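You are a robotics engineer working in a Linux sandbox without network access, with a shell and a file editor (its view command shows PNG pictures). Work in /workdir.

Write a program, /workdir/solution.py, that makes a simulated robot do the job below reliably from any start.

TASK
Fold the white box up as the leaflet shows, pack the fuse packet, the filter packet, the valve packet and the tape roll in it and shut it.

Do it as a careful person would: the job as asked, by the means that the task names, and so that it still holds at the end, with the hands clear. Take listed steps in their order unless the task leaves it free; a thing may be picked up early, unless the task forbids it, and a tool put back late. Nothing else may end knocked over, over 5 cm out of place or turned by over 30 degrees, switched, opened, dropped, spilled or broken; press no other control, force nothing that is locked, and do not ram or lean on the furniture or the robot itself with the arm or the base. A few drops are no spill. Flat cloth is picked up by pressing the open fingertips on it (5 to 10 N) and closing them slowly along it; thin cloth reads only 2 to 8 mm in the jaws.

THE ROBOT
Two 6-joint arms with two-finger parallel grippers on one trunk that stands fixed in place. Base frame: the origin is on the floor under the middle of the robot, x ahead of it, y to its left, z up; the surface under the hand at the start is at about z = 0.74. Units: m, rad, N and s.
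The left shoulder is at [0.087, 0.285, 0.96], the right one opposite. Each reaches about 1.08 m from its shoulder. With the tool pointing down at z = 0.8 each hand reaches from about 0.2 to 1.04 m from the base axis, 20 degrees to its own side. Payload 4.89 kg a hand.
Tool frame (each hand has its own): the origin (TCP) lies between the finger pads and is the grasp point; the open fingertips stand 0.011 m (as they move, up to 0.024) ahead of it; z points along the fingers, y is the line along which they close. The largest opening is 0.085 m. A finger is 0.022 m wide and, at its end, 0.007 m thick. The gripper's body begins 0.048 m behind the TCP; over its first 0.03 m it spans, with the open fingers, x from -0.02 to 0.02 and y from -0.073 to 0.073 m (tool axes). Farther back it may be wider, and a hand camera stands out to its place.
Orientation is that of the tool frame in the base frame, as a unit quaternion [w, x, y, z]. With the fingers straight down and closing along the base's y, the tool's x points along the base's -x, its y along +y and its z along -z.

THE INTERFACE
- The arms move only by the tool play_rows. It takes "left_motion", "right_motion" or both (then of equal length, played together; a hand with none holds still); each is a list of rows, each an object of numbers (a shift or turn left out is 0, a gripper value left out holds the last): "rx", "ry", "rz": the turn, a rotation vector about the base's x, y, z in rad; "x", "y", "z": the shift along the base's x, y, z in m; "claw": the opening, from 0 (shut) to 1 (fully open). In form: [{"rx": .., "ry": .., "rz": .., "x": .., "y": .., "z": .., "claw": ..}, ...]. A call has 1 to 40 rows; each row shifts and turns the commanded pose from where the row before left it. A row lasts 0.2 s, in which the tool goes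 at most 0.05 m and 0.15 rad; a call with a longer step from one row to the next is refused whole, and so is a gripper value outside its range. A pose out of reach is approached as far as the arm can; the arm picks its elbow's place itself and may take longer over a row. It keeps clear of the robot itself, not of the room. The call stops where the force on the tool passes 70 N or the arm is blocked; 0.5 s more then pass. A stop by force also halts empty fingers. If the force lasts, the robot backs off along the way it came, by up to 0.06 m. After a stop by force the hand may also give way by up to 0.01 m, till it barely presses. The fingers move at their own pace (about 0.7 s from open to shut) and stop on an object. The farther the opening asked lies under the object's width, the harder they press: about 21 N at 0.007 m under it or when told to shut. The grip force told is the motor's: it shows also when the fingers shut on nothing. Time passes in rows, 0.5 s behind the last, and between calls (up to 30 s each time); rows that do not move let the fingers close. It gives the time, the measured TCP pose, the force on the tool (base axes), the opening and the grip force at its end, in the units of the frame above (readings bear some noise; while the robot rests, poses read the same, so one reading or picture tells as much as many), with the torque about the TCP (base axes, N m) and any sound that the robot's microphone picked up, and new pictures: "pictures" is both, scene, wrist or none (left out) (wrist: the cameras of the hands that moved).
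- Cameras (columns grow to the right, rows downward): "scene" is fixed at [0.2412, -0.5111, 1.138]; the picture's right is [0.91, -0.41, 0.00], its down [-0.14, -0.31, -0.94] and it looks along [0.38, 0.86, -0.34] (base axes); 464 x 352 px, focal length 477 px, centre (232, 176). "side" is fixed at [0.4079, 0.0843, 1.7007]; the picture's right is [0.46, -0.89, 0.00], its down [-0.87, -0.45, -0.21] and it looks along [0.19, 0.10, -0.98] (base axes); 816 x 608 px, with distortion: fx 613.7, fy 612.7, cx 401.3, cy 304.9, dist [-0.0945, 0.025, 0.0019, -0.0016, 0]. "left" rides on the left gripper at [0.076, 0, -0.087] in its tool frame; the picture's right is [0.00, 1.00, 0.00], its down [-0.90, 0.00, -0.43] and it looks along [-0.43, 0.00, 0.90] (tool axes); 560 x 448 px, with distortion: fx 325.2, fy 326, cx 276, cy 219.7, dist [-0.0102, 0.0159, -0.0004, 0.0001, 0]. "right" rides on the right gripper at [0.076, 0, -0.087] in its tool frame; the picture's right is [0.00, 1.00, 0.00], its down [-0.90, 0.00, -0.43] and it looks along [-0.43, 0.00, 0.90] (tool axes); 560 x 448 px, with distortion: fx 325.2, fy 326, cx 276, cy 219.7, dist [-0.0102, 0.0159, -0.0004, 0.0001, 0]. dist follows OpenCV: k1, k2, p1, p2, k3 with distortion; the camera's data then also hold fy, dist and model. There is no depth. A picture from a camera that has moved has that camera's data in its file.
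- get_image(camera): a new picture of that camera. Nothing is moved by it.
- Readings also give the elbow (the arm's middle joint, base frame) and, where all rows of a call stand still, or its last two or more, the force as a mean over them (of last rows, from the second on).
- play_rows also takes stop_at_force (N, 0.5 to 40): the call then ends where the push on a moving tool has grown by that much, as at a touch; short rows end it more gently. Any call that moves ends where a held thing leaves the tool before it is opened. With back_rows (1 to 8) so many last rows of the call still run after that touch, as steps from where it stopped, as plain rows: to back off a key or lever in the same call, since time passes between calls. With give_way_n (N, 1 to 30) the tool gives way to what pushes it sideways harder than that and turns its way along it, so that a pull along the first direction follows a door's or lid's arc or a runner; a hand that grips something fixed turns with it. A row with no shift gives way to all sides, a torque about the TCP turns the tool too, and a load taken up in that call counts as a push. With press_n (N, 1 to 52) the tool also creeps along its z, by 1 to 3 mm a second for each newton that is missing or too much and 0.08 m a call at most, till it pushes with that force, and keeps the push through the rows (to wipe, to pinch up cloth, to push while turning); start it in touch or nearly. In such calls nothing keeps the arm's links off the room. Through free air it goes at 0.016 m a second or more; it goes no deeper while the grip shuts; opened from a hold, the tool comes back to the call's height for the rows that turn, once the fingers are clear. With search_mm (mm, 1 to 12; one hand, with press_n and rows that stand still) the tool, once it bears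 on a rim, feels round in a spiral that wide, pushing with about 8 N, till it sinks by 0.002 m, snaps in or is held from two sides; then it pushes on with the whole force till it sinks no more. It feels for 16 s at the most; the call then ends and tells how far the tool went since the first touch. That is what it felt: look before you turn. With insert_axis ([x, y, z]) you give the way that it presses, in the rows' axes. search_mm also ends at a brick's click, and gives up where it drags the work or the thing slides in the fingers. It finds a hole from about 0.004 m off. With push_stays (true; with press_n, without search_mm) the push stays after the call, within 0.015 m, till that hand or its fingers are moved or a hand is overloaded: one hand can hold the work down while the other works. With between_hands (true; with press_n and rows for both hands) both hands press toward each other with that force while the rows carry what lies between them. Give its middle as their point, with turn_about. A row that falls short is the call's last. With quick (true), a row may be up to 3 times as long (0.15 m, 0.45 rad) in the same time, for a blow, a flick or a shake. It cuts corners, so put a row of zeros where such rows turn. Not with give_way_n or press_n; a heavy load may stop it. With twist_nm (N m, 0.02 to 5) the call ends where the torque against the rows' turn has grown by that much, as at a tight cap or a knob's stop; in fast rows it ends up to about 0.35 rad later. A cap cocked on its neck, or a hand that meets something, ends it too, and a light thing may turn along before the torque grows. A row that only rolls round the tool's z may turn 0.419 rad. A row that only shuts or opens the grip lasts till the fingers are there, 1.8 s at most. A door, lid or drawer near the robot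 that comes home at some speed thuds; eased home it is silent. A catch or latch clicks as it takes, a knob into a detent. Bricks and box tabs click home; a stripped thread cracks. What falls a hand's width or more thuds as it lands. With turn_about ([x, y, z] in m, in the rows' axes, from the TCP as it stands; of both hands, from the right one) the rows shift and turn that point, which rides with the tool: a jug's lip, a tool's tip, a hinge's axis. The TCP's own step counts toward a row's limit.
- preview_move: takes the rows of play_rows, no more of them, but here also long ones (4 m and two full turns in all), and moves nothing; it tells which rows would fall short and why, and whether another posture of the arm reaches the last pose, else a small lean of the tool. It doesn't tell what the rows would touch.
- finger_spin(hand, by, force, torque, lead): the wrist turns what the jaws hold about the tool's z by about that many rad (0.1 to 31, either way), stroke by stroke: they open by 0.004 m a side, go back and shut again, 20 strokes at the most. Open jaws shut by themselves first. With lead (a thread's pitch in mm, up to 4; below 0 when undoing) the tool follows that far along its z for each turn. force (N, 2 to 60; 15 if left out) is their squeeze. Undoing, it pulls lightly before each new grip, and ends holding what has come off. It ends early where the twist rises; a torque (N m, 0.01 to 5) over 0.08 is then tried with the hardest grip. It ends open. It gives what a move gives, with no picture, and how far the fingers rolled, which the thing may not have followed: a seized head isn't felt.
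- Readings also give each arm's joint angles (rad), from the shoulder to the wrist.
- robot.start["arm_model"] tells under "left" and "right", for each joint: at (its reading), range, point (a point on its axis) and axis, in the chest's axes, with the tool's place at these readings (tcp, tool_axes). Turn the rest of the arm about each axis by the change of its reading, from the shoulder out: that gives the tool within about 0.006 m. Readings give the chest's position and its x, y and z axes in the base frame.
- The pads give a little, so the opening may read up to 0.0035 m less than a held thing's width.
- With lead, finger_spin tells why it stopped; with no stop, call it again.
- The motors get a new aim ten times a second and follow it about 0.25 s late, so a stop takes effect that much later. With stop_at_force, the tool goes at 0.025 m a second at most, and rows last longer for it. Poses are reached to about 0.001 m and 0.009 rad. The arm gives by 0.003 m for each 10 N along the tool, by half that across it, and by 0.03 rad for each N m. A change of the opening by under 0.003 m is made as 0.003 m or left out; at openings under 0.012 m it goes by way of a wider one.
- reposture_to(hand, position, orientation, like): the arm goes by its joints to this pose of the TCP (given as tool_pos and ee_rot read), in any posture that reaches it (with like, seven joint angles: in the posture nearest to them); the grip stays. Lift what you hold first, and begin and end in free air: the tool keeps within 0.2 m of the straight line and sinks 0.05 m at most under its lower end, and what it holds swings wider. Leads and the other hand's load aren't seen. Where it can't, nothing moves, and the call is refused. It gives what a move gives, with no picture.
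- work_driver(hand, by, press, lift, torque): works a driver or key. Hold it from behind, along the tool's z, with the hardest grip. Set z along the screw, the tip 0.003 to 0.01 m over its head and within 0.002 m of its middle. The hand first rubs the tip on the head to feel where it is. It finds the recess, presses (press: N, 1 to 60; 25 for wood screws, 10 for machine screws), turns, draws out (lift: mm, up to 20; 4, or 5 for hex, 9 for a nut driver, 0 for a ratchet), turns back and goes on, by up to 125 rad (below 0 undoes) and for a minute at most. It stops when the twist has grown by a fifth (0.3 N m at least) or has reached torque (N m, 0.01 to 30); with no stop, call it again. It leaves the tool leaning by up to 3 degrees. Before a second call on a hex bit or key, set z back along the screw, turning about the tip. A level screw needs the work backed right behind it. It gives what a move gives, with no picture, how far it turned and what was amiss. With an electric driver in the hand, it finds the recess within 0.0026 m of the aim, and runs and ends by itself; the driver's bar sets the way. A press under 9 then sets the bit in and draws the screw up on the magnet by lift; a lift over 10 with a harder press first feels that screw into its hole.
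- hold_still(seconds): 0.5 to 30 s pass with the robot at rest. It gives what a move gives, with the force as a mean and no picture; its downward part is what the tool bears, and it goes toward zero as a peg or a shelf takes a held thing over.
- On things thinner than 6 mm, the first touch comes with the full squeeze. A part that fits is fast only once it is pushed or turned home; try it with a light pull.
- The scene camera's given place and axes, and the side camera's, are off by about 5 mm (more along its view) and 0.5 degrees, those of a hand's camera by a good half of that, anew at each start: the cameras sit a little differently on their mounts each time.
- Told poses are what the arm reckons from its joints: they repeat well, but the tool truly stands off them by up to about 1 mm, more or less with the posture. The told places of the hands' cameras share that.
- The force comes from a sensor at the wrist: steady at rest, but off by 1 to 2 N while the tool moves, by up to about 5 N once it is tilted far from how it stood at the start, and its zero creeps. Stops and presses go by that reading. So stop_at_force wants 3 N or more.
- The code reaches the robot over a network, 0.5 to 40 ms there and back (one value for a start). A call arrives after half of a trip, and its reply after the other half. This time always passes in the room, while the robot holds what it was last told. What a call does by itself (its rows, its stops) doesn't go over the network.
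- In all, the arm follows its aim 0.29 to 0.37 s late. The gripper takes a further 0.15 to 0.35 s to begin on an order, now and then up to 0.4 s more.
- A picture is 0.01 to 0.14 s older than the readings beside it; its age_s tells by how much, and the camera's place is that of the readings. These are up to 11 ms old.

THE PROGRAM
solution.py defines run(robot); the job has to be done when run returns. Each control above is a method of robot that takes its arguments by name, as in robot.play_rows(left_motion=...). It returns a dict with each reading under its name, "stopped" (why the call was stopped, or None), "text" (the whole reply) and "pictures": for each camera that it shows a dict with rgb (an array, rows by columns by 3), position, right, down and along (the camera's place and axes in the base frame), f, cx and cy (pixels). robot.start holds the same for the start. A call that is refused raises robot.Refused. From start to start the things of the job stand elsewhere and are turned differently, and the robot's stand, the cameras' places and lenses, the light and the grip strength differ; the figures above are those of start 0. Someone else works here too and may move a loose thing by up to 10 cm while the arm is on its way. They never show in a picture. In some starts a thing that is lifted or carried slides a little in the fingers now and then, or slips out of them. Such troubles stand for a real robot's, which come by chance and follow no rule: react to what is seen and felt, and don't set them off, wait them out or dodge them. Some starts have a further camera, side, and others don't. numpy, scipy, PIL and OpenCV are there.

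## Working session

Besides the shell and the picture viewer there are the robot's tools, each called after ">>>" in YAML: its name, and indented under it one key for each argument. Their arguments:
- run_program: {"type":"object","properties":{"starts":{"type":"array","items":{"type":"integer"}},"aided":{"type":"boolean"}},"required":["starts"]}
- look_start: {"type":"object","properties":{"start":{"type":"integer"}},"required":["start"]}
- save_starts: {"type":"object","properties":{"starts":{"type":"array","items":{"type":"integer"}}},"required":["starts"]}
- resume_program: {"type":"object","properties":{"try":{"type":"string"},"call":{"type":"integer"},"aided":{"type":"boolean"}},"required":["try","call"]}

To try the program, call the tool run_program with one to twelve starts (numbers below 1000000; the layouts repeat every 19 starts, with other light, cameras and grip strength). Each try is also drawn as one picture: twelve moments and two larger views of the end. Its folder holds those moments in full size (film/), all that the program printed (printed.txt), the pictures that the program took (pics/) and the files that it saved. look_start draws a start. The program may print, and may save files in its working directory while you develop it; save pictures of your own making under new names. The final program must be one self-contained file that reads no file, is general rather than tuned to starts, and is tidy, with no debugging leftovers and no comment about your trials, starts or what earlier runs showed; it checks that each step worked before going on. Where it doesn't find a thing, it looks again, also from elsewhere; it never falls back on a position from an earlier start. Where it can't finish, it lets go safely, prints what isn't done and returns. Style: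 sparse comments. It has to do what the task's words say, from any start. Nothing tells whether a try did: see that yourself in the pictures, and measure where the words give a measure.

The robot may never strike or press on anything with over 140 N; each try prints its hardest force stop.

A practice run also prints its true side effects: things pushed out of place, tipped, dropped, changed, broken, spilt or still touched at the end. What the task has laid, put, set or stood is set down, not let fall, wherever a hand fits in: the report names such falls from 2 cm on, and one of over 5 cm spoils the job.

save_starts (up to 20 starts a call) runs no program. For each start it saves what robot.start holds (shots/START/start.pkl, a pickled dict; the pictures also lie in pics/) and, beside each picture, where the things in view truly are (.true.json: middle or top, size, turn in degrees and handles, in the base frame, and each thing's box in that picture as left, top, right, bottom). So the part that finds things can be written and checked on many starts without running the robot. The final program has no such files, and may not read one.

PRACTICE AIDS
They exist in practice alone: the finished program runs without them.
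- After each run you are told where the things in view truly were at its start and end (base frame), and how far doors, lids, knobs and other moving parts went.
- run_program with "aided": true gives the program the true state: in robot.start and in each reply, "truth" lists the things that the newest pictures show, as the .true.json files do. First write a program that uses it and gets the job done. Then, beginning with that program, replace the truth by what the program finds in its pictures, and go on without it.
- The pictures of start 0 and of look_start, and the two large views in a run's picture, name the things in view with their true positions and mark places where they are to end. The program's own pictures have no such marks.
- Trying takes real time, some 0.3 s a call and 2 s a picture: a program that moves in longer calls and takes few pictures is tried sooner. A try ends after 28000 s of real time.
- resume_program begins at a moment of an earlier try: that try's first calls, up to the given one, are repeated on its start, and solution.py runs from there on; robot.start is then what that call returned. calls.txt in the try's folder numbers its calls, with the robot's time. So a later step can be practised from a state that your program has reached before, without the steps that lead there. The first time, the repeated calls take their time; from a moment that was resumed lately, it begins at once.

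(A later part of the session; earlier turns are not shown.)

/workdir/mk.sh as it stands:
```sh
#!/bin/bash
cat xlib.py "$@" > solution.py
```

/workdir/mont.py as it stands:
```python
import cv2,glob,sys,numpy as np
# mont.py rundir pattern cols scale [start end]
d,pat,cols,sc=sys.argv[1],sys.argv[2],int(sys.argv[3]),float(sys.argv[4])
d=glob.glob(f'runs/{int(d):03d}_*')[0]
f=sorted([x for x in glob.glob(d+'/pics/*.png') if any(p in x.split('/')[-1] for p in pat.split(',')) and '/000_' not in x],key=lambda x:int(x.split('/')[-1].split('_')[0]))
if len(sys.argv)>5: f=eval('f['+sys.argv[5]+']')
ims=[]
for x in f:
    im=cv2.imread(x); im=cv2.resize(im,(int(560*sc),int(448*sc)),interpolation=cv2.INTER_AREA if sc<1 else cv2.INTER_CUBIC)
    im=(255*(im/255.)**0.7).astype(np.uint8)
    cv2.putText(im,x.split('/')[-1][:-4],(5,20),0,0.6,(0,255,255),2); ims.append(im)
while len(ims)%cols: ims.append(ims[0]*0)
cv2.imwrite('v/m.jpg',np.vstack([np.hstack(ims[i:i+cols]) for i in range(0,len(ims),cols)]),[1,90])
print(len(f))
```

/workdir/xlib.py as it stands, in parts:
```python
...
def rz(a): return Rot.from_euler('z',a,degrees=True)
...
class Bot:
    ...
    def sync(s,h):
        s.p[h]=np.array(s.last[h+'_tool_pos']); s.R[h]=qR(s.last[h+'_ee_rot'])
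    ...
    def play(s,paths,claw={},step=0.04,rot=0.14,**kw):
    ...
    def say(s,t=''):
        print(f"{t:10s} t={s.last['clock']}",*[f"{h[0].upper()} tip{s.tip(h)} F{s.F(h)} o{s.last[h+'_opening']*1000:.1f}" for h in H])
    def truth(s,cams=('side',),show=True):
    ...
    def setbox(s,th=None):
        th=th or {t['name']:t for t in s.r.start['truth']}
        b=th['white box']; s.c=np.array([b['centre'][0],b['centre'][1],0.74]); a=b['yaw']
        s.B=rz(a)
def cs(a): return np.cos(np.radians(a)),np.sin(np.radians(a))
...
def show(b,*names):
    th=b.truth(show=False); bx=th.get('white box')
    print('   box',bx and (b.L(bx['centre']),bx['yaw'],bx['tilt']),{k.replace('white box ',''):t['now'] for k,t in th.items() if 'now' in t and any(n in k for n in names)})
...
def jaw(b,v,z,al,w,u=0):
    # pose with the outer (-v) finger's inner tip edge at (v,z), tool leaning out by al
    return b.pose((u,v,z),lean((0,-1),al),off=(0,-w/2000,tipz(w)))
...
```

View /workdir/start0/pics/000_side.png

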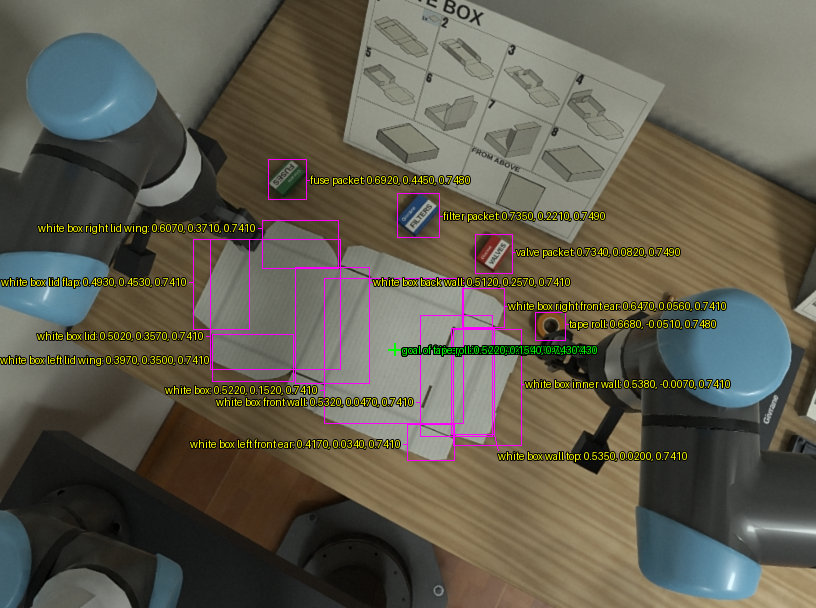

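```bash
cd /workdir; cat runs/016_start0/printed.txt; ls runs/016_start0 runs/016_start0/film runs/016_start0/pics; ls v
```

```text
hold       t=187.9 L tip[ 0.3 16.1  3.7] F[-3.7 -0.5 37.9] o0.0 R tip[   0.7 -168.1   61.1] F[0.6 0.6 1.7] o0.0
pinch      t=193.6 L tip[ 0.4 16.1  3.7] F[-3.5 -0.4 37.7] o0.0 R tip[  -0.1 -138.4   16.7] F[0.4 2.8 1.1] o3.2
           t=196.0 L tip[ 0.4 16.   3.7] F[-3.8 -0.7 38. ] o0.0 R tip[  -0.3 -127.8   42.1] F[ 2.6  2.4 -5.6] o2.9
   box (array([0., 0., 1.]), 5.0, 0) {'inner wall': 69.2, 'wall top': 0.4, 'front wall': 27.6, 'back wall': 0.2}
           t=198.5 L tip[ 0.5 16.1  3.7] F[-3.4 -1.  38. ] o0.0 R tip[  -0.4 -105.8   61.9] F[-2.4 -1.8 -5.5] o3.2
   box (array([0., 0., 1.]), 5.0, 0) {'inner wall': 52.0, 'wall top': 0.4, 'front wall': 57.2, 'back wall': 0.2}
           t=202.8 L tip[ 0.5 16.1  3.7] F[-3.1 -0.4 37.8] o0.0 R tip[  -0.4 -128.2   39.1] F[-0.3  0.3 -0.1] o85.1
   box (array([0., 0., 1.]), 5.0, 0) {'inner wall': 76.2, 'wall top': 0.4, 'front wall': 24.6, 'back wall': 0.2}
           t=207.0 L tip[ 0.5 16.1  3.7] F[-3.3 -0.4 37.9] o0.0 R tip[  0.9 -83.7  29.5] F[0.4 1.1 3.1] o85.1
   box (array([0., 0., 1.]), 5.0, 0) {'inner wall': 76.2, 'front wall': 24.6, 'wall top': 0.4, 'back wall': 0.2}
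           t=209.8 L tip[ 0.6 16.2  3.7] F[-3.1 -0.2 37.7] o0.0 R tip[  0.8 -61.4  50.8] F[-1.4 -1.9 -0.3] o85.1
   box (array([0., 0., 1.]), 5.0, 0) {'inner wall': 76.2, 'wall top': 0.4, 'front wall': 57.0, 'left front ear': 87.2, 'back wall': 0.2, 'right front ear': 84.9, 'left back ear': 87.4, 'right back ear': 86.6, 'left side': 71.8, 'right side': 65.3}
           t=211.9 L tip[ 0.6 16.2  3.7] F[-2.9 -0.  37.7] o0.0 R tip[  1.1 -44.1  56. ] F[-0.1 -4.   5.2] o85.1
   box (array([0., 0., 1.]), 5.0, 0) {'inner wall': 71.8, 'wall top': 0.2, 'front wall': 86.5, 'back wall': 0.2, 'left front ear': 93.5, 'right front ear': 101.0, 'left back ear': 87.4, 'right back ear': 86.6, 'left side': 71.8, 'right side': 65.5}
50         t=214.2 L tip[ 0.6 16.3  3.7] F[-3.  -0.  37.7] o0.0 R tip[  1.2 -61.8  49. ] F[1.2 0.5 5.7] o50.4
   box (array([0., 0., 1.]), 5.0, 0) {'wall top': 0.1, 'inner wall': 70.3, 'front wall': 90.0, 'back wall': 0.2, 'left side': 73.2, 'right side': 67.4}
   >> stopped in row 5 (right hand): the held thing left the tool; the commanded pose is now the measured one
38         t=216.6 L tip[ 1.2 16.   4.9] F[-3.8  2.5  4.6] o0.0 R tip[  2.3 -63.1  49.8] F[-0.8 -0.3  5.5] o38.9
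   box (array([ 1. , -0.1,  1. ]), 5.0, 0) {'wall top': 0.7, 'inner wall': 75.7, 'front wall': 92.9, 'back wall': 0.0, 'left side': 75.0, 'right side': 70.5}
29         t=218.9 L tip[ 1.3 16.1  4.9] F[-1.3  1.6  3.3] o0.0 R tip[  2.5 -63.2  52. ] F[-4.8  1.5 27.7] o33.1
   box (array([1.1, 0.9, 1. ]), 5.0, 0) {'wall top': 3.6, 'inner wall': 76.7, 'front wall': 93.7, 'back wall': 0.0, 'left side': 75.9, 'right side': 72.5}
20         t=221.3 L tip[ 1.4 16.   5. ] F[-0.3  0.9  2.8] o0.0 R tip[  2.3 -63.3  52.3] F[-7.7  6.5 41.7] o30.8
   box (array([1.1, 0.9, 1. ]), 5.0, 0) {'inner wall': 83.7, 'wall top': 3.1, 'front wall': 93.6, 'back wall': 0.0, 'left side': 77.6, 'right side': 76.2}
13         t=223.0 L tip[ 1.3 15.9  5.1] F[-0.5 -0.1  2.6] o0.0 R tip[  2.5 -63.8  52.9] F[-6.2 12.8 47.7] o30.1
   box (array([ 1. , -0.1,  1. ]), 5.0, 0) {'inner wall': 86.1, 'wall top': 4.4, 'front wall': 93.3, 'back wall': 0.0, 'left side': 78.8, 'right side': 78.5}
0          t=224.6 L tip[ 1.1 15.5  5.1] F[-1.1 -1.   2.8] o0.0 R tip[  3.  -66.9  52.5] F[-4.9 21.3 45.3] o30.4
   box (array([ 0.9, -1.1,  1. ]), 6.0, 0) {'inner wall': 90.2, 'wall top': 2.8, 'front wall': 91.5, 'back wall': 0.0, 'left side': 79.2, 'right side': 79.1}
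   box (array([ 1.9, -1.2,  1. ]), 6.0, 0) {'wall top': 5.4, 'inner wall': 90.6, 'front wall': 92.7, 'back wall': 0.0, 'left side': 80.9, 'right side': 82.6}
runs/016_start0:
calls.txt
film
film.png
pics
printed.txt
solution.py

runs/016_start0/film:
00_163s.png
01_173s.png
02_173s.png
03_181s.png
04_192s.png
05_192s.png
06_203s.png
07_203s.png
08_214s.png
09_227s.png
10_227s.png
11_227s.png

runs/016_start0/pics:
148_scene.json
148_scene.png
149_side.json
149_side.png
161_side.json
161_side.png
163_side.json
163_side.png
167_side.json
167_side.png
170_side.json
170_side.png
172_side.json
172_side.png
174_side.json
174_side.png
177_side.json
177_side.png
179_side.json
179_side.png
181_side.json
181_side.png
183_side.json
183_side.png
185_side.json
185_side.png
187_side.json
187_side.png
188_right.json
188_right.png
191_side.json
191_side.png
a.png
b.png
m.jpg
side0.jpg
side1.jpg
side2.jpg
```

```bash
cd /workdir; python3 -c "
import cv2,numpy as np
a=cv2.imread('runs/016_start0/pics/188_right.png');b=cv2.imread('runs/016_start0/pics/191_side.png');c=cv2.imread('runs/016_start0/pics/149_side.png')
b=cv2.resize(b[230:480,280:590],(556,448),interpolation=cv2.INTER_CUBIC);c=cv2.resize(c[230:480,280:590],(556,448),interpolation=cv2.INTER_CUBIC)
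cv2.imwrite('v/m.jpg',(255*(np.hstack([a,b,c])/255.)**0.7).astype(np.uint8))"
```

```text
(no output)
```

View /workdir/v/m.jpg

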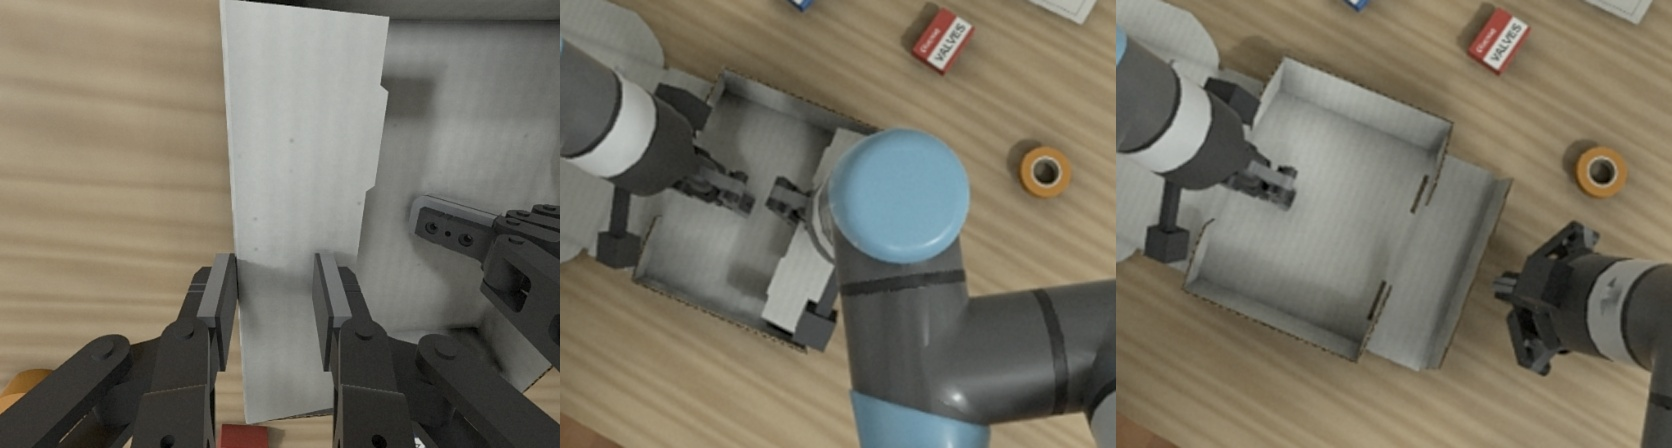

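```bash
cd /workdir; for r in 009 010 011 012 013; do echo == $r; cut -c1-330 runs/${r}_start0/printed.txt | grep -v '^   >>' | head -60; done
```

```text
== 009
in         t=10.6 L tip[67.8 -0.8  2.7] F[11.4  0.9 27.6] o0.0 R tip[-142.6    0.5    0.4] F[-26.3  -0.3   6.9] o0.0
a6         t=11.8 L tip[69.  -0.9  2.9] F[13.4  0.7 26.8] o0.0 R tip[-141.2   -0.1    2.5] F[-25.1   0.2   0.2] o0.0
   box (array([8.1, 0.2, 1. ]), 5.0, 0) {'left side': 2.4}
a12        t=13.1 L tip[69.3 -0.9  2.9] F[14.6  0.6 26.4] o0.0 R tip[-140.5   -0.     8. ] F[-26.8   0.3   0.8] o0.0
   box (array([9.1, 0.1, 1. ]), 5.0, 0) {'left side': 9.0}
a16        t=14.1 L tip[69.3 -0.9  2.9] F[14.5  0.6 26.5] o0.0 R tip[-139.4   -0.2   11.8] F[-25.9   0.    1. ] o0.0
   box (array([9.1, 0.1, 1. ]), 5.0, 0) {'left side': 13.6}
a20        t=15.2 L tip[69.3 -0.9  2.9] F[14.6  0.5 26.1] o0.0 R tip[-138.3   -0.1   15.6] F[-26.9  -0.3   3.6] o0.0
   box (array([9.1, 0.1, 1. ]), 5.0, 0) {'left side': 18.6}
a25        t=16.2 L tip[69.3 -0.9  2.9] F[14.4  0.6 26.6] o0.0 R tip[-136.6    0.2   20.3] F[-24.   -1.9   5.4] o0.0
   box (array([9.1, 0.1, 1. ]), 5.0, 0) {'left side': 24.4}
a30        t=17.3 L tip[69.3 -0.9  2.9] F[13.9  0.6 26.8] o0.0 R tip[-134.8   -0.1   24. ] F[-16.1   0.3   3.5] o0.0
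   box (array([9.1, 0.1, 1. ]), 5.0, 0) {'left side': 29.5}
a45        t=18.4 L tip[69.3 -0.9  2.9] F[13.9  0.8 26.8] o0.0 R tip[-132.3   -0.1   28.3] F[-14.3  -0.1   3.5] o0.0
   box (array([9.1, 0.1, 1. ]), 5.0, 0) {'left side': 35.5}
a60        t=19.8 L tip[69.2 -0.9  2.9] F[14.3  0.9 26.1] o0.0 R tip[-129.2   -0.1   31.7] F[-24.4  -4.3  14.4] o0.0
   box (array([9.1, 0.1, 1. ]), 5.0, 0) {'left side': 41.0}
           t=21.1 L tip[68.9 -0.8  2.9] F[14.   0.8 26.6] o0.0 R tip[-122.1    0.4   33.8] F[-24.5  -5.3  22.2] o0.0
   box (array([10. , -0.1,  1. ]), 5.0, 0) {'left side': 50.9}
           t=22.5 L tip[68.8 -0.9  2.9] F[13.6  1.2 26.1] o0.0 R tip[-102.     0.3   43.4] F[-14.5  -7.7  39.7] o0.0
   box (array([10. , -0.1,  1. ]), 5.0, 0) {'left side': 78.0}
   box (array([10. , -0.1,  1. ]), 5.0, 0) {'left side': 34.5}
   box (array([9.1, 0.1, 1. ]), 5.0, 0) {'left side': 34.5}
           t=37.1 L tip[67.3 -1.1  2.6] F[ 8.8  1.  28.7] o0.0 R tip[-102.1    0.2   24.7] F[-6.3  0.7  0.8] o0.0
   box (array([9.1, 0.1, 1. ]), 5.0, 0) {'left side': 74.3}
           t=38.2 L tip[67.3 -1.1  2.6] F[ 8.8  0.8 29. ] o0.0 R tip[-87.7  -0.2  24.2] F[-7.1  0.2 -0.2] o0.0
   box (array([9.1, 0.1, 1. ]), 5.0, 0) {'left side': 104.0}
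           t=39.3 L tip[67.2 -1.1  2.6] F[ 8.8  0.6 29.1] o0.0 R tip[-73.5   0.3  24.7] F[-5.2 -0.1  0.3] o0.0
   box (array([9.1, 0.1, 1. ]), 5.0, 0) {'left side': 128.2}
   box (array([9.1, 0.1, 1. ]), 5.0, 0) {'left side': 63.9}
   box (array([8.1, 0.2, 1. ]), 5.0, 0) {'left side': 63.9}
== 010
down       t=4.9 L tip[158.8  -0.4  -0.1] F[-0.2  0.1 -0.7] o0.0 R tip[-159.6    0.2   -0.1] F[-0.1  0.5  1. ] o0.0
in         t=7.2 L tip[149.9  -0.2   5. ] F[32.1 -0.6  1.1] o0.0 R tip[-150.7    0.3    0.1] F[-32.7  -0.6   7.6] o0.0
(12, 13)   t=8.6 L tip[148.2   0.2  15.7] F[29.3 -0.8  2.8] o0.0 R tip[-149.2   -0.4    7.2] F[-29.9   0.3   0.8] o0.0
   box (array([0.1, 1. , 1. ]), 6.0, 0) {'left side': 8.7, 'right side': 19.1}
(30, 8)    t=10.5 L tip[143.1  -0.1  28.2] F[16.   0.9  4.4] o0.0 R tip[-142.9   -0.1   24.7] F[-16.3   0.4   4.1] o0.0
   box (array([1.1, 0.9, 1. ]), 6.0, 0) {'left side': 30.4, 'right side': 35.5}
(65, 3)    t=13.1 L tip[120.7  -0.1  44.8] F[ 0.3  0.2 -0.2] o0.0 R tip[-121.5    0.9   44.8] F[-0.  -0.1  0. ] o0.0
   box (array([-2.9,  1.3,  2. ]), 5.0, 0) {'right side': 18.4, 'left side': 16.1}
   box (array([-2.9,  1.3,  2. ]), 5.0, 0) {'left side': 16.1, 'right side': 18.4}
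(65, 34)   t=21.4 L tip[117.8  -0.5  27.1] F[5.6 1.5 0.1] o0.0 R tip[-118.9   -0.8   26.5] F[-6.7  0.3 -0.7] o0.0
   box (array([11.3,  1.8, 16. ]), 6.0, 5) {'right side': 59.9, 'left side': 51.8, 'back wall': 0.6}
(125, 35)  t=24.4 L tip[89.6  0.2 28.7] F[20.9  0.4 -0.9] o0.0 R tip[-88.5   0.7  27.9] F[-19.4   0.4   5. ] o0.0
   box (array([-16.7,   3.8,  13. ]), 6.0, 7) {'right side': 59.4, 'left side': 141.4, 'left front ear': -7.0, 'left back ear': -7.5, 'back wall': 1.3}
(155, 45)  t=26.5 L tip[65.4  0.1 21.1] F[14.5  0.8  6.3] o0.0 R tip[-67.3   1.2  24.5] F[-21.7   0.1  16.3] o0.0
   box (array([-9.5,  5. ,  1. ]), 6.0, 0) {'right side': 139.7, 'left side': 148.0, 'right front ear': -4.9, 'left front ear': -23.1, 'left back ear': -23.2, 'right back ear': -4.8}
(165, 48)  t=27.6 L tip[62.9 -0.1 20.4] F[18.1  1.4  9. ] o0.0 R tip[-64.8   1.3  22.5] F[-29.   -3.   18.8] o0.0
   box (array([-9.5,  5. ,  1. ]), 6.0, 0) {'right side': 143.1, 'left side': 151.4, 'left front ear': -32.7, 'right front ear': -11.8, 'left back ear': -32.9, 'right back ear': -11.9}
(172, 48)  t=28.4 L tip[61.7 -0.2 19.2] F[17.3  1.3 14.8] o0.0 R tip[-63.5   1.4  20.4] F[-28.9  -0.7  21. ] o0.0
   box (array([-9.5,  5. ,  1. ]), 6.0, 0) {'right side': 145.9, 'left side': 154.2, 'left front ear': -43.9, 'right front ear': -18.5, 'left back ear': -44.3, 'right back ear': -18.7}
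(178, 48)  t=29.3 L tip[60.5 -0.2 17.7] F[17.7  1.6 18. ] o0.0 R tip[-62.1   1.3  18.1] F[-27.3  -1.2  22.3] o0.0
   box (array([-9.5,  5. ,  1. ]), 6.0, 0) {'right side': 148.1, 'left side': 158.1, 'left front ear': -58.5, 'left back ear': -58.9, 'right front ear': -24.7, 'right back ear': -24.9}
   box (array([-8.5,  4.9,  2. ]), 6.0, 0) {'left side': 88.9, 'right side': 81.9, 'left front ear': -31.1, 'right front ear': -9.4, 'left back ear': -31.3, 'right back ear': -9.6}
== 011
in         t=10.6 L tip[25.3 -0.4  3. ] F[ 9.3  0.5 20.9] o0.0 R tip[-138.6    0.1    0. ] F[-21.6  -2.    6.4] o0.0
top        t=14.2 L tip[25.2 -0.4  2.9] F[ 7.5  1.  22.4] o0.0 R tip[-120.4    0.4   36.4] F[-0.5 -0.  -0.3] o0.0
   box (array([13. , -0.4,  1. ]), 6.0, 0) {'left side': 3.0, 'left back ear': 0.7}
   box (array([13. , -0.4,  1. ]), 6.0, 0) {'left side': 3.0, 'left back ear': 0.7}
over       t=22.8 L tip[11.7 -0.   3. ] F[ 6.5  0.8 22.8] o0.0 R tip[-75.2   1.1  24.2] F[-1.6  0.3 -0.2] o0.0
   box (array([0., 0., 1.]), 6.0, 0) {'left side': 2.5, 'left back ear': 0.7}
   box (array([0., 0., 1.]), 6.0, 0) {'left side': 2.5, 'left back ear': 0.7}
over       t=29.4 L tip[11.5  0.   3. ] F[ 5.6  1.  22.7] o0.0 R tip[-75.1   0.5  23.9] F[-1.2 -0.4  0. ] o0.0
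   box (array([0., 0., 1.]), 6.0, 0) {'left side': 2.5, 'left back ear': 0.7}
   box (array([0., 0., 1.]), 6.0, 0) {'left side': 2.5, 'left back ear': 0.7}
over       t=35.9 L tip[11.3  0.   3. ] F[ 5.4  1.  22.6] o0.0 R tip[-74.9   1.   24.1] F[-1.2  0.6 -0.2] o0.0
   box (array([0., 0., 1.]), 6.0, 0) {'left side': 2.6, 'left back ear': 0.7}
   box (array([-1. ,  0.1,  1. ]), 6.0, 0) {'left side': 2.6, 'left back ear': 0.7}
held       t=66.2 L tip[10.7 -0.   3.1] F[ 3.9  1.1 23.1] o0.0 R tip[-75.4   0.9  23.6] F[-1.1 -0.2 -0.4] o0.0
   box (array([-1. ,  0.1,  1. ]), 6.0, 0) {'left side': 2.6, 'left back ear': 0.6}
   box (array([-1. ,  0.1,  1. ]), 6.0, 0) {'left side': 2.6, 'left back ear': 0.6}
in         t=81.2 L tip[136.7   0.4   1.1] F[17.6  0.8 -0.7] o0.0 R tip[-20.9   2.5   3.2] F[-9.6 -0.1 20.2] o0.0
top        t=84.9 L tip[120.6   0.   37. ] F[ 0.4  0.6 -1.4] o0.0 R tip[-20.7   2.5   3.1] F[-8.4  0.3 19.9] o0.0
   box (array([-13.8,   2.5,   1. ]), 5.0, 0) {'right side': 3.7, 'left side': 3.1, 'left back ear': 0.6}
   box (array([-13.8,   2.5,   1. ]), 5.0, 0) {'right side': 3.7, 'left side': 3.1, 'left back ear': 0.6}
over       t=93.4 L tip[66.   0.4 20.6] F[-0.2  0.7  0.4] o0.0 R tip[-6.1  0.   3.1] F[-6.9  0.6 19.7] o0.0
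   box (array([0., 0., 1.]), 5.0, 0) {'right side': 3.3, 'left side': 3.1, 'left back ear': 0.6}
   box (array([0., 0., 1.]), 5.0, 0) {'right side': 3.3, 'left side': 3.1, 'left back ear': 0.6}
== 012
in         t=6.8 L tip[149.7   0.4   4.6] F[35.2 -0.8  0.9] o0.0 R tip[-150.8   -0.2    0.1] F[-37.8  -2.7  11.4] o0.0
top        t=10.4 L tip[123.9   0.   44.1] F[8.7 2.4 7.4] o0.0 R tip[-123.5    0.3   43.2] F[-9.  -2.7  8.4] o0.0
   box (array([1.1, 0.9, 1. ]), 5.0, 0) {'left side': 63.8, 'right side': 66.1}
   box (array([0., 0., 2.]), 5.0, 0) {'right side': 24.5, 'left side': 23.2}
hold       t=21.5 L tip[21.7 -1.4  3.1] F[-2.8 -1.3 24.6] o0.0 R tip[-158.2   -2.6   20.3] F[-0.4  0.  -0.1] o0.0
over       t=27.6 L tip[21.9 -1.3  3.1] F[-2.2 -1.3 24.5] o0.0 R tip[-77.4   0.4  25. ] F[-5.4  0.5 -0.2] o0.0
   box (array([ 1. , -0.1,  1. ]), 5.0, 0) {'left side': 130.9, 'right side': 24.5}
   box (array([ 1. , -0.1,  1. ]), 5.0, 0) {'left side': 66.6, 'right side': 24.5}
over       t=34.1 L tip[21.9 -1.2  3.1] F[-2.2 -1.2 24.3] o0.0 R tip[-76.9   0.6  24.4] F[-5.1 -0.1  0.8] o0.0
   box (array([ 1. , -0.1,  1. ]), 5.0, 0) {'left side': 132.1, 'right side': 24.5}
   box (array([ 1. , -0.1,  1. ]), 5.0, 0) {'left side': 70.6, 'right side': 24.5}
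over       t=40.8 L tip[22.  -1.2  3.1] F[-1.8 -0.9 23.9] o0.0 R tip[-76.6   0.8  24.3] F[-5.2  0.2  0.6] o0.0
   box (array([ 1. , -0.1,  1. ]), 5.0, 0) {'left side': 132.7, 'right side': 24.6}
   box (array([ 1. , -0.1,  1. ]), 5.0, 0) {'left side': 73.1, 'right side': 24.6}
held       t=71.1 L tip[22.3 -1.   2.8] F[ 1.5 -0.3 23.6] o0.0 R tip[-76.6   0.9  24.1] F[-4.1  0.3  0.6] o0.0
   box (array([1.1, 0.9, 1. ]), 5.0, 0) {'left side': 132.5, 'right side': 24.6}
   box (array([1.1, 0.9, 1. ]), 5.0, 0) {'left side': 78.7, 'right side': 24.6}
hold       t=82.5 L tip[150.3  -1.5  73.6] F[-0.2  0.6 -0.6] o0.0 R tip[-19.9   1.    3.1] F[-0.7 -3.3 24.4] o0.0
over       t=88.2 L tip[70.8 -1.6 23.7] F[11.4  1.3  5.3] o0.0 R tip[-20.6   1.    3.2] F[-3.2 -2.7 24.6] o0.0
   box (array([0.1, 1. , 1. ]), 5.0, 0) {'right side': 140.9, 'left side': 74.8, 'right front ear': -11.4, 'right back ear': -11.4}
   box (array([0.1, 1. , 1. ]), 5.0, 0) {'right side': 72.2, 'left side': 74.8, 'right front ear': -1.1, 'right back ear': -1.1}
== 013
hold       t=99.5 L tip[ 0.3 50.8  3.2] F[ 0.2 -0.1 24.7] o0.0 R tip[-139.7 -107.6   82.4] F[-0.5  0.  -1.1] o0.0
ear        t=104.9 L tip[ 0.2 50.8  3.2] F[ 0.3 -0.1 24.9] o0.0 R tip[-79.  -45.3  26.1] F[ 0.1 -0.4 -0.3] o0.0
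   box (array([0., 0., 1.]), 5.0, 0) {'left front ear': 170.2, 'left side': 71.8, 'right back ear': -1.1, 'right side': 72.2}
   box (array([0., 0., 1.]), 5.0, 0) {'left front ear': 87.4, 'right back ear': -1.1, 'right side': 72.2, 'left side': 71.6}
ear        t=113.9 L tip[ 0.1 51.   3.2] F[ 0.1 -0.1 25.1] o0.0 R tip[ 79.2 -45.5  26.6] F[-0.4  0.1  1.3] o0.0
   box (array([0., 0., 1.]), 5.0, 0) {'right front ear': 165.5, 'right side': 65.0, 'right back ear': -1.1, 'left side': 71.6}
   box (array([0., 0., 1.]), 5.0, 0) {'right front ear': 85.1, 'right back ear': -1.1, 'left side': 71.6, 'right side': 65.0}
hold       t=124.6 L tip[141.8 108.7  79.8] F[-0.   1.   0.4] o0.0 R tip[  0.7 -46.7   3.5] F[-3.   1.  27.9] o0.0
ear        t=130.9 L tip[79.4 44.6 25.7] F[-0.7  0.8  0.4] o0.0 R tip[  0.7 -46.8   3.5] F[-2.8  1.3 28.2] o0.0
   box (array([-1. ,  0.1,  1. ]), 5.0, 0) {'right back ear': 168.5, 'right side': 65.4, 'left front ear': 87.3, 'right front ear': 85.0, 'left side': 71.6}
   box (array([-1. ,  0.1,  1. ]), 5.0, 0) {'left front ear': 87.3, 'right back ear': 86.7, 'right front ear': 85.0, 'left side': 71.6, 'right side': 65.3}
ear        t=140.2 L tip[-79.1  44.5  25.3] F[ 1.2 -0.2  0.3] o0.0 R tip[  0.8 -46.9   3.5] F[-2.2  1.3 27.8] o0.0
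   box (array([-1. ,  0.1,  1. ]), 5.0, 0) {'left back ear': 169.5, 'left side': 71.8, 'left front ear': 87.3, 'right front ear': 85.0, 'right side': 65.3, 'right back ear': 86.7}
   box (array([-1. ,  0.1,  1. ]), 5.0, 0) {'left front ear': 87.3, 'right front ear': 85.0, 'left back ear': 87.5, 'left side': 71.8, 'right side': 65.3}
   box (array([-1.1, -0.9,  2. ]), 5.0, 0) {'left back ear': 87.5, 'left front ear': 87.3, 'right front ear': 85.0, 'left side': 71.8, 'right side': 65.3}
hold       t=151.7 L tip[  0.8 -10.6   2.7] F[-1.   8.3 41. ] o0.0 R tip[  -0.7 -201.7   90.1] F[0.  0.5 0.3] o0.0
in         t=156.0 L tip[  0.8 -10.5   2.7] F[-0.6  9.9 40.8] o0.0 R tip[  -0.1 -192.6    0.1] F[ -1.1 -29.3   5.4] o0.0
top        t=159.8 L tip[ 0.7 -9.9  2.9] F[-1.2 10.9 40.8] o0.0 R tip[  -0.3 -163.1   45.3] F[-0.1 -4.8  5.2] o0.0
   box (array([0.1, 1. , 1. ]), 5.0, 0) {'inner wall': 56.6, 'wall top': 13.1, 'left side': 71.8, 'right side': 65.3, 'left front ear': 87.3, 'left back ear': 87.5, 'right front ear': 85.0, 'right back ear': 86.7}
   box (array([0.1, 1. , 1. ]), 5.0, 0) {'inner wall': 25.2, 'left side': 71.8, 'right side': 65.3, 'left front ear': 87.3, 'left back ear': 87.5, 'right front ear': 85.0, 'right back ear': 86.7}
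```

```bash
cd /workdir; sed -n '145,190p' runs/016_start0/calls.txt | cut -c1-150
```

```text
145 211.9 s play_rows
146 211.9 s get_image
147 214.2 s play_rows
148 214.2 s get_image
149 216.6 s play_rows
150 216.7 s get_image
151 218.9 s play_rows
152 218.9 s get_image
153 221.3 s play_rows
154 221.3 s get_image
155 223.0 s play_rows
156 223.0 s get_image
157 224.6 s play_rows
158 224.7 s get_image
159 224.7 s get_image
160 226.9 s play_rows
161 227.0 s get_image
```

```bash
cd /workdir; sed -n '120,145p' runs/016_start0/calls.txt | cut -c1-150
```

```text
120 181.4 s get_image
121 181.4 s get_image
122 181.4 s get_image
123 181.5 s get_image
124 182.5 s play_rows
125 183.5 s hold_still
126 184.5 s play_rows
127 185.5 s play_rows
128 186.9 s play_rows
129 187.9 s play_rows
130 191.0 s play_rows
131 192.2 s play_rows
132 193.6 s play_rows
133 196.0 s play_rows
134 196.1 s get_image
135 198.5 s play_rows
136 198.5 s get_image
137 200.6 s play_rows
138 202.8 s play_rows
139 202.8 s get_image
140 204.5 s play_rows
141 207.0 s play_rows
142 207.0 s get_image
143 209.8 s play_rows
144 209.8 s get_image
145 211.9 s play_rows
```

```bash
cd /workdir; cat >> xlib.py <<'EOF'
def jawpath(b,h,pts,**kw):
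    for v,z,al,w,n in pts:
        for k in range(3):
            p,R=jaw(b,v,z,al,w); d=(p-b.p[h])/n; r=(R*b.R[h].inv()).as_rotvec()/n
            w0=b.w; rows=[]
            for i in range(n): rows.append(dict(zip(['x','y','z','rx','ry','rz','claw'],[float(x) for x in [*d,*r,(w0+(w-w0)*(i+1)/n)/85]])))
            b.p[h]=p;b.R[h]=R;b.w=w
            b.last=b.r.play_rows(**{h+'_motion':rows},**kw)
            if not b.last['stopped']: break
            print('   >>',b.last['stopped']); b.sync(h); b.w=b.last[h+'_opening']*1000
def onwall(th,r=34):
    c,n=cs(th); return -81.5-r*c-1.5*n,1.5+r*n-1.5*c
def wrap(t0,t2,ra,rb=35):
    A=np.array(onwall(t0,ra)); c,n=cs(t0); h2=np.array([-81.5-55*c,1.5+55*n]); c,n=cs(180-t0-t2)
    B=h2+rb*np.array([c,n])+1.5*np.array([-n,c]); d=B-A
    return A[0],A[1],np.degrees(np.arctan2(d[1],d[0])),np.hypot(*d)
EOF
cat > e2.py <<'EOF'
def run(robot):
    b=Bot(robot); b.setbox(b.truth(show=False)); b.B=rz(5.5)
    h='right'
    b.play({h:[jaw(b,-150,40,20,85),jaw(b,-135,20,45,85),jaw(b,-122,8,45,85)]},step=0.02)
    b.play({h:[jaw(b,*x,48,85) for x in [(-115,10),(-111,17),onwall(45,36),onwall(66,39)]]},step=0.004); b.say(); show(b,'wall','front ear','side')
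    b.w=85
    for pt in [(*onwall(68,39),49,55,8),(*wrap(70,88,38),5),(*wrap(74,108,35),6),(*wrap(78,130,32),6),(*wrap(83,150,28),6),(-84,24,0,14,5),(-82.5,20,0,0,5)]:
        print(np.array(pt)); jawpath(b,h,[pt]); b.say(); show(b,'wall','front ear','side')
    robot.get_image(camera='right')
    print(b.last['text'])
    jawpath(b,h,[(-90,20,0,25,5)]); show(b,'wall','side')
EOF
./mk.sh e2.py
```

```text
(no output)
```

>>> resume_program:
  try: "016_start0"
  call: 140
  aided: true

```text
start 0: the program ran to its end; ended at 226 s after 21 calls; force stops 0; side effects: spares box is still touched; spares box roll is still touched; spares box inner is still touched; picture: runs/017_start0/film.png
truly, at the start (base frame, m): white box middle [0.522, 0.152, 0.741], turned 6.0 degrees; fuse packet middle [0.692, 0.445, 0.748], turned 167.0 degrees; white box inside top [0.522, 0.154, 0.743], turned 6.0 degrees; filter packet middle [0.735, 0.221, 0.749], turned -12.0 degrees; valve packet middle [0.734, 0.082, 0.749], turned -7.0 degrees; tape roll middle [0.668, -0.051, 0.748], turned -104.0 degrees; white box inner wall middle [0.538, -0.007, 0.741], turned to 0.0 degrees (shut 90.0, open 0.0); white box wall top middle [0.535, 0.02, 0.741], turned to -0.0 degrees (shut 90.0, open 0.0); white box lid middle [0.502, 0.357, 0.741], turned to 0.0 degrees (shut 90.0, open 0.0); white box front wall middle [0.532, 0.047, 0.741], turned to -0.0 degrees (shut 90.0, open 0.0); white box lid flap middle [0.493, 0.453, 0.741], turned to 0.0 degrees (shut 90.0, open 0.0); white box right lid wing middle [0.607, 0.371, 0.741], turned to 0.0 degrees (shut 90.0, open 0.0); white box back wall middle [0.512, 0.257, 0.741], turned to -0.0 degrees (shut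 90.0, open 0.0); white box left lid wing middle [0.397, 0.35, 0.741], turned to 0.0 degrees (shut 90.0, open 0.0); white box right front ear middle [0.647, 0.056, 0.741], turned to -0.0 degrees (shut 90.0, open 0.0); white box left front ear middle [0.417, 0.034, 0.741], turned to -0.0 degrees (shut 90.0, open 0.0)
truly, at the end (base frame, m): white box middle [0.52, 0.154, 0.741], turned 5.0 degrees; fuse packet middle [0.692, 0.445, 0.748], turned 167.0 degrees; white box inside top [0.52, 0.155, 0.743], turned 5.0 degrees; filter packet middle [0.735, 0.221, 0.749], turned -12.0 degrees; valve packet middle [0.734, 0.082, 0.749], turned -7.0 degrees; tape roll middle [0.668, -0.051, 0.748], turned -104.0 degrees; white box inner wall middle [0.527, 0.078, 0.804], turned to 80.6 degrees (shut 90.0, open 0.0); white box wall top middle [0.529, 0.058, 0.791], turned to 0.7 degrees (shut 90.0, open 0.0); white box front wall middle [0.529, 0.065, 0.765], turned to 73.2 degrees (shut 90.0, open 0.0); white box left front ear middle [0.458, 0.067, 0.773], turned to 86.5 degrees (shut 90.0, open 0.0); white box right front ear middle [0.601, 0.08, 0.775], turned to 85.3 degrees (shut 90.0, open 0.0); white box back wall middle [0.51, 0.259, 0.741], turned to 0.2 degrees (shut 90.0, open 0.0); white box left back ear middle [0.441, 0.226, 0.772], turned to 87.4 degrees (shut 90.0, open 0.0); white box right back ear middle [0.588, 0.24, 0.774], turned to 86.6 degrees (shut 90.0, open 0.0); white box left side middle [0.422, 0.144, 0.765], turned to 73.3 degrees (shut 90.0, open 0.0); white box right side middle [0.621, 0.163, 0.764], turned to 67.5 degrees (shut 90.0, open 0.0)
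truly, parts that move: white box inner wall turns from 90 (shut) to 0 (open) degrees: 0 at the start, 0 to 98.8 on the way, 80.6 at the end; white box wall top turns from 90 (shut) to 0 (open) degrees: -0 at the start, -5.5 to 1.5 on the way, 0.7 at the end; white box lid turns from 90 (shut) to 0 (open) degrees: 0 at the start, 0 to 0 on the way, 0 at the end; white box front wall turns from 90 (shut) to 0 (open) degrees: -0 at the start, -0 to 73.2 on the way, 73.2 at the end; white box lid flap turns from 90 (shut) to 0 (open) degrees: 0 at the start, 0 to 0 on the way, 0 at the end; white box right lid wing turns from 90 (shut) to 0 (open) degrees: 0 at the start, 0 to 0 on the way, 0 at the end; white box back wall turns from 90 (shut) to 0 (open) degrees: -0 at the start, -0 to 0.2 on the way, 0.2 at the end; white box left lid wing turns from 90 (shut) to 0 (open) degrees: 0 at the start, 0 to 0 on the way, 0 at the end
ll': 98.8, 'wall top': -4.6, 'front wall': 66.4, 'back wall': 0.2, 'left front ear': 87.2, 'right front ear': 95.1, 'left side': 71.8, 'right side': 65.6}
[-89.6  32.5  15.2  29.3   6. ]
           t=218.8 L tip[ 0.9 16.3  3.9] F[-2.2 -0.2 37.2] o0.0 R tip[  0.5 -74.1  41.3] F[-3.8  0.6 10.9] o47.2
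   box (array([0., 0., 1.]), 5.0, 0) {'inner wall': 94.9, 'wall top': 0.5, 'front wall': 69.1, 'left front ear': 91.9, 'back wall': 0.2, 'right front ear': 101.4, 'left side': 72.2, 'right side': 66.8}
[-86.4  29.1  -0.2  20.5   6. ]
           t=220.7 L tip[ 1.  16.3  3.9] F[-2.  -0.2 37.1] o0.0 R tip[  0.4 -76.4  35.6] F[-4.6 -2.4 12.7] o46.1
   box (array([0., 0., 1.]), 5.0, 0) {'inner wall': 94.4, 'wall top': 1.5, 'front wall': 71.4, 'left front ear': 95.7, 'right front ear': 105.7, 'back wall': 0.2, 'left side': 72.8, 'right side': 67.7}
[-84  24   0  14   5]
           t=222.4 L tip[ 1.  16.3  3.9] F[-2.1  0.4 37. ] o0.0 R tip[  1.4 -78.1  31.7] F[-2.7 -4.1 15.6] o46.1
   box (array([0., 0., 1.]), 5.0, 0) {'inner wall': 94.8, 'wall top': 1.5, 'front wall': 69.9, 'left front ear': 93.9, 'right front ear': 103.9, 'back wall': 0.2, 'left side': 72.9, 'right side': 67.7}
[-82.5  20.    0.    0.    5. ]
           t=224.2 L tip[ 1.  16.4  3.9] F[-2.6  0.3 37.5] o0.0 R tip[  1.4 -84.3  23.6] F[-0.2 -3.8  7.4] o41.2
   box (array([0., 0., 1.]), 5.0, 0) {'inner wall': 87.5, 'wall top': 0.7, 'front wall': 66.1, 'left front ear': 86.5, 'right front ear': 85.5, 'back wall': 0.2, 'left side': 73.3, 'right side': 67.5}
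clock: 224.2
left_tool_pos: [0.5181, 0.1834, 0.7634]
left_ee_rot: [0.018, -0.037, 0.951, -0.306]
left_contact_force: [-2.6, 0.1, 37.5]
left_ft_torque: [-0.33, -0.13, 0.14]
left_opening: 0.0
left_grasp_force: 15.2
left_joint angles: [-0.087, 0.515, 0.0, 2.3, 2.824, 0.948, -0.007]
left_elbow: [0.2691, 0.4311, 1.33]
right_tool_pos: [0.5294, 0.0694, 0.7876]
right_ee_rot: [0.001, -0.047, 0.999, -0.003]
right_contact_force: [0.2, -3.8, 7.4]
right_ft_torque: [-0.19, -0.08, 0.09]
right_opening: 0.0412
right_grasp_force: 7.4
right_joint angles: [0.609, 0.693, 0.0, 1.597, 2.285, 1.578, 0.517]
right_elbow: [0.278, -0.2591, 1.287]
right joints allow a turn about the tool's z of: [2.443, -3.491]
chest position: [-0.0007, -0.0004, 0.9599]
chest axes: [[1.0, 0.0, 0.0008], [0.0, 1.0, 0.0004], [-0.0008, -0.0004, 1.0]]
   box (array([0.1, 1. , 1. ]), 5.0, 0) {'inner wall': 80.6, 'wall top': 0.7, 'front wall': 73.2, 'back wall': 0.2, 'left side': 73.3, 'right side': 67.5}
```

```bash
cd /workdir; cat runs/017_start0/printed.txt | cut -c1-260 | head -24; python3 mont.py 17 right,side 3 0.9
```

```text
           t=210.0 L tip[ 0.9 16.2  3.9] F[-3.4  0.  38.1] o0.0 R tip[  0.3 -60.9  59.1] F[ 0.5 -1.2 -0.3] o85.1
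   box (array([0., 0., 1.]), 5.0, 0) {'inner wall': 76.2, 'wall top': 0.4, 'front wall': 63.3, 'back wall': 0.2, 'left front ear': 87.2, 'right front ear': 84.9, 'left side': 71.8, 'right side': 65.3}
[-97.5  37.1  49.   55.    8. ]
           t=212.3 L tip[ 0.9 16.2  3.9] F[-3.1  0.4 38.1] o0.0 R tip[  0.2 -76.8  55.1] F[ 0.4 -1.   2.5] o55.6
   box (array([0., 0., 1.]), 5.0, 0) {'inner wall': 76.2, 'wall top': 0.4, 'front wall': 65.4, 'back wall': 0.2, 'left front ear': 87.2, 'right front ear': 84.9, 'left side': 71.8, 'right side': 65.3}
[-95.9  36.7  48.4  41.4   5. ]
           t=214.0 L tip[ 0.9 16.2  3.9] F[-2.6  0.1 37.4] o0.0 R tip[  0.3 -83.2  50.9] F[-2.5 -5.6  3.8] o49.7
   box (array([0., 0., 1.]), 5.0, 0) {'inner wall': 92.2, 'wall top': -5.5, 'front wall': 59.0, 'back wall': 0.2, 'left front ear': 87.2, 'right front ear': 84.9, 'left side': 71.8, 'right side': 65.3}
[-92.6  34.7  32.8  36.8   6. ]
           t=215.8 L tip[ 0.9 16.3  3.9] F[-2.5 -0.2 37.5] o0.0 R tip[  0.4 -76.4  47.9] F[-0.4 -0.7 10.2] o48.1
   box (array([0., 0., 1.]), 5.0, 0) {'inner wall': 98.8, 'wall top': -4.6, 'front wall': 66.4, 'back wall': 0.2, 'left front ear': 87.2, 'right front ear': 95.1, 'left side': 71.8, 'right side': 65.6}
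[-89.6  32.5  15.2  29.3   6. ]
           t=218.8 L tip[ 0.9 16.3  3.9] F[-2.2 -0.2 37.2] o0.0 R tip[  0.5 -74.1  41.3] F[-3.8  0.6 10.9] o47.2
   box (array([0., 0., 1.]), 5.0, 0) {'inner wall': 94.9, 'wall top': 0.5, 'front wall': 69.1, 'left front ear': 91.9, 'back wall': 0.2, 'right front ear': 101.4, 'left side': 72.2, 'right side': 66.8}
[-86.4  29.1  -0.2  20.5   6. ]
           t=220.7 L tip[ 1.  16.3  3.9] F[-2.  -0.2 37.1] o0.0 R tip[  0.4 -76.4  35.6] F[-4.6 -2.4 12.7] o46.1
   box (array([0., 0., 1.]), 5.0, 0) {'inner wall': 94.4, 'wall top': 1.5, 'front wall': 71.4, 'left front ear': 95.7, 'right front ear': 105.7, 'back wall': 0.2, 'left side': 72.8, 'right side': 67.7}
[-84  24   0  14   5]
           t=222.4 L tip[ 1.  16.3  3.9] F[-2.1  0.4 37. ] o0.0 R tip[  1.4 -78.1  31.7] F[-2.7 -4.1 15.6] o46.1
   box (array([0., 0., 1.]), 5.0, 0) {'inner wall': 94.8, 'wall top': 1.5, 'front wall': 69.9, 'left front ear': 93.9, 'right front ear': 103.9, 'back wall': 0.2, 'left side': 72.9, 'right side': 67.7}
[-82.5  20.    0.    0.    5. ]
           t=224.2 L tip[ 1.  16.4  3.9] F[-2.6  0.3 37.5] o0.0 R tip[  1.4 -84.3  23.6] F[-0.2 -3.8  7.4] o41.2
   box (array([0., 0., 1.]), 5.0, 0) {'inner wall': 87.5, 'wall top': 0.7, 'front wall': 66.1, 'left front ear': 86.5, 'right front ear': 85.5, 'back wall': 0.2, 'left side': 73.3, 'right side': 67.5}
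clock: 224.2
11
```

View /workdir/runs/017_start0/film.png

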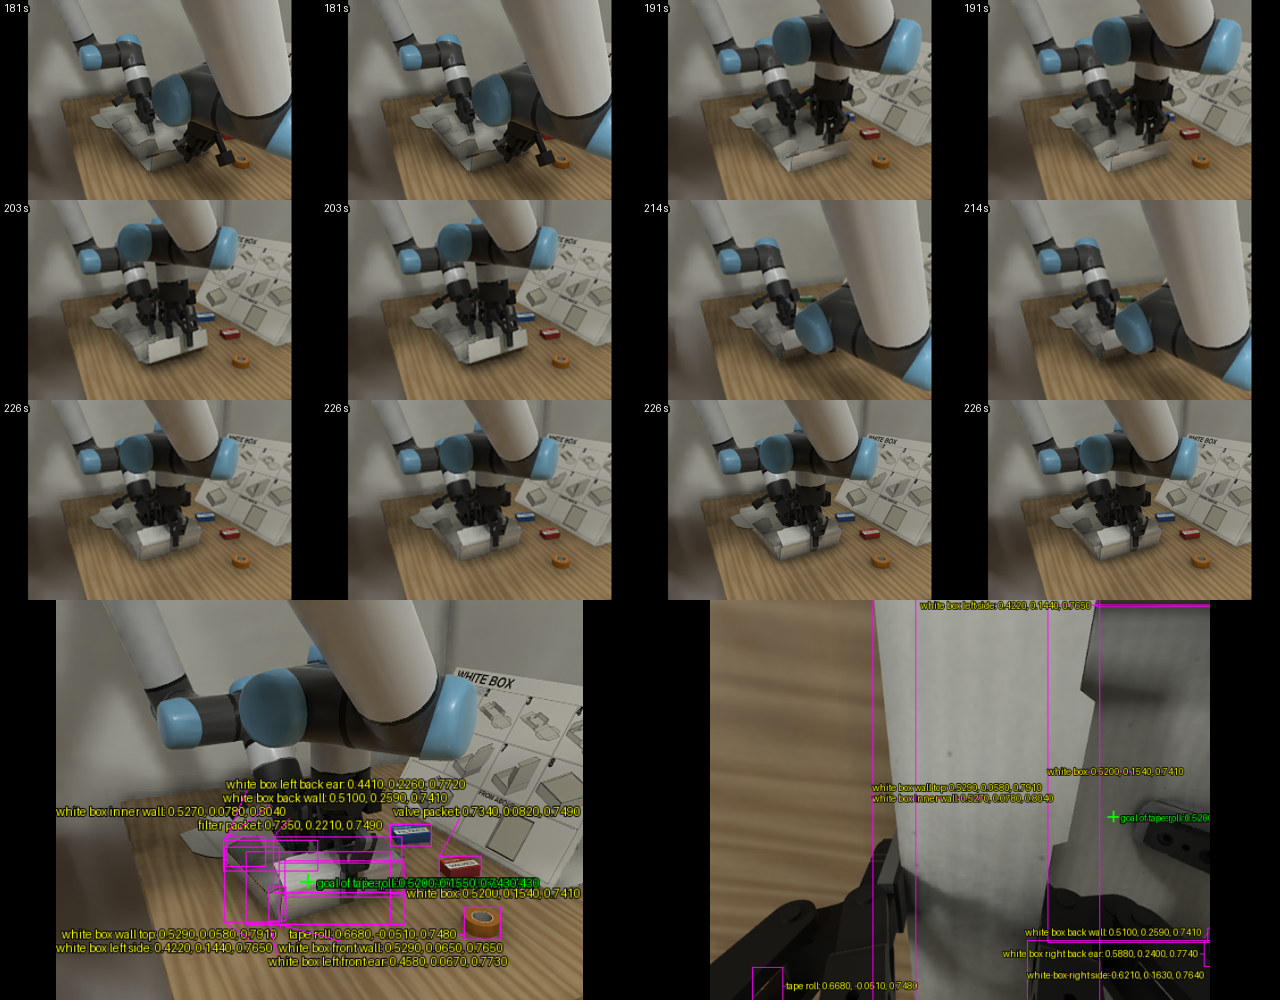

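```bash
cd /workdir; cat > e2.py <<'EOF'
def run(robot):
    b=Bot(robot); b.setbox(b.truth(show=False)); b.B=rz(5.5)
    h='right'
    b.play({h:[jaw(b,-150,40,20,85),jaw(b,-135,20,45,85),jaw(b,-122,8,45,85)]},step=0.02)
    b.play({h:[jaw(b,*x,55,85) for x in [(-115,10),(-111,17),onwall(45,36),onwall(66,36),onwall(82,36)]]},step=0.004); b.say(); show(b,'wall','front ear','side')
    b.w=85
    for pt in [(*onwall(82,36),55,48,8),(*wrap(82,85,35,31),5),(*wrap(82,105,34,31),6),(*wrap(82,130,32,31),6),(*wrap(85,150,28,31),6),(-84,24,0,14,5),(-82.5,20,0,0,5)]:
        print(np.array(pt)); jawpath(b,h,[pt]); b.say(); show(b,'wall','front ear','side')
    robot.get_image(camera='right')
    jawpath(b,h,[(-90,20,0,25,5)]); show(b,'wall','side')
EOF
./mk.sh e2.py
```

```text
(no output)
```

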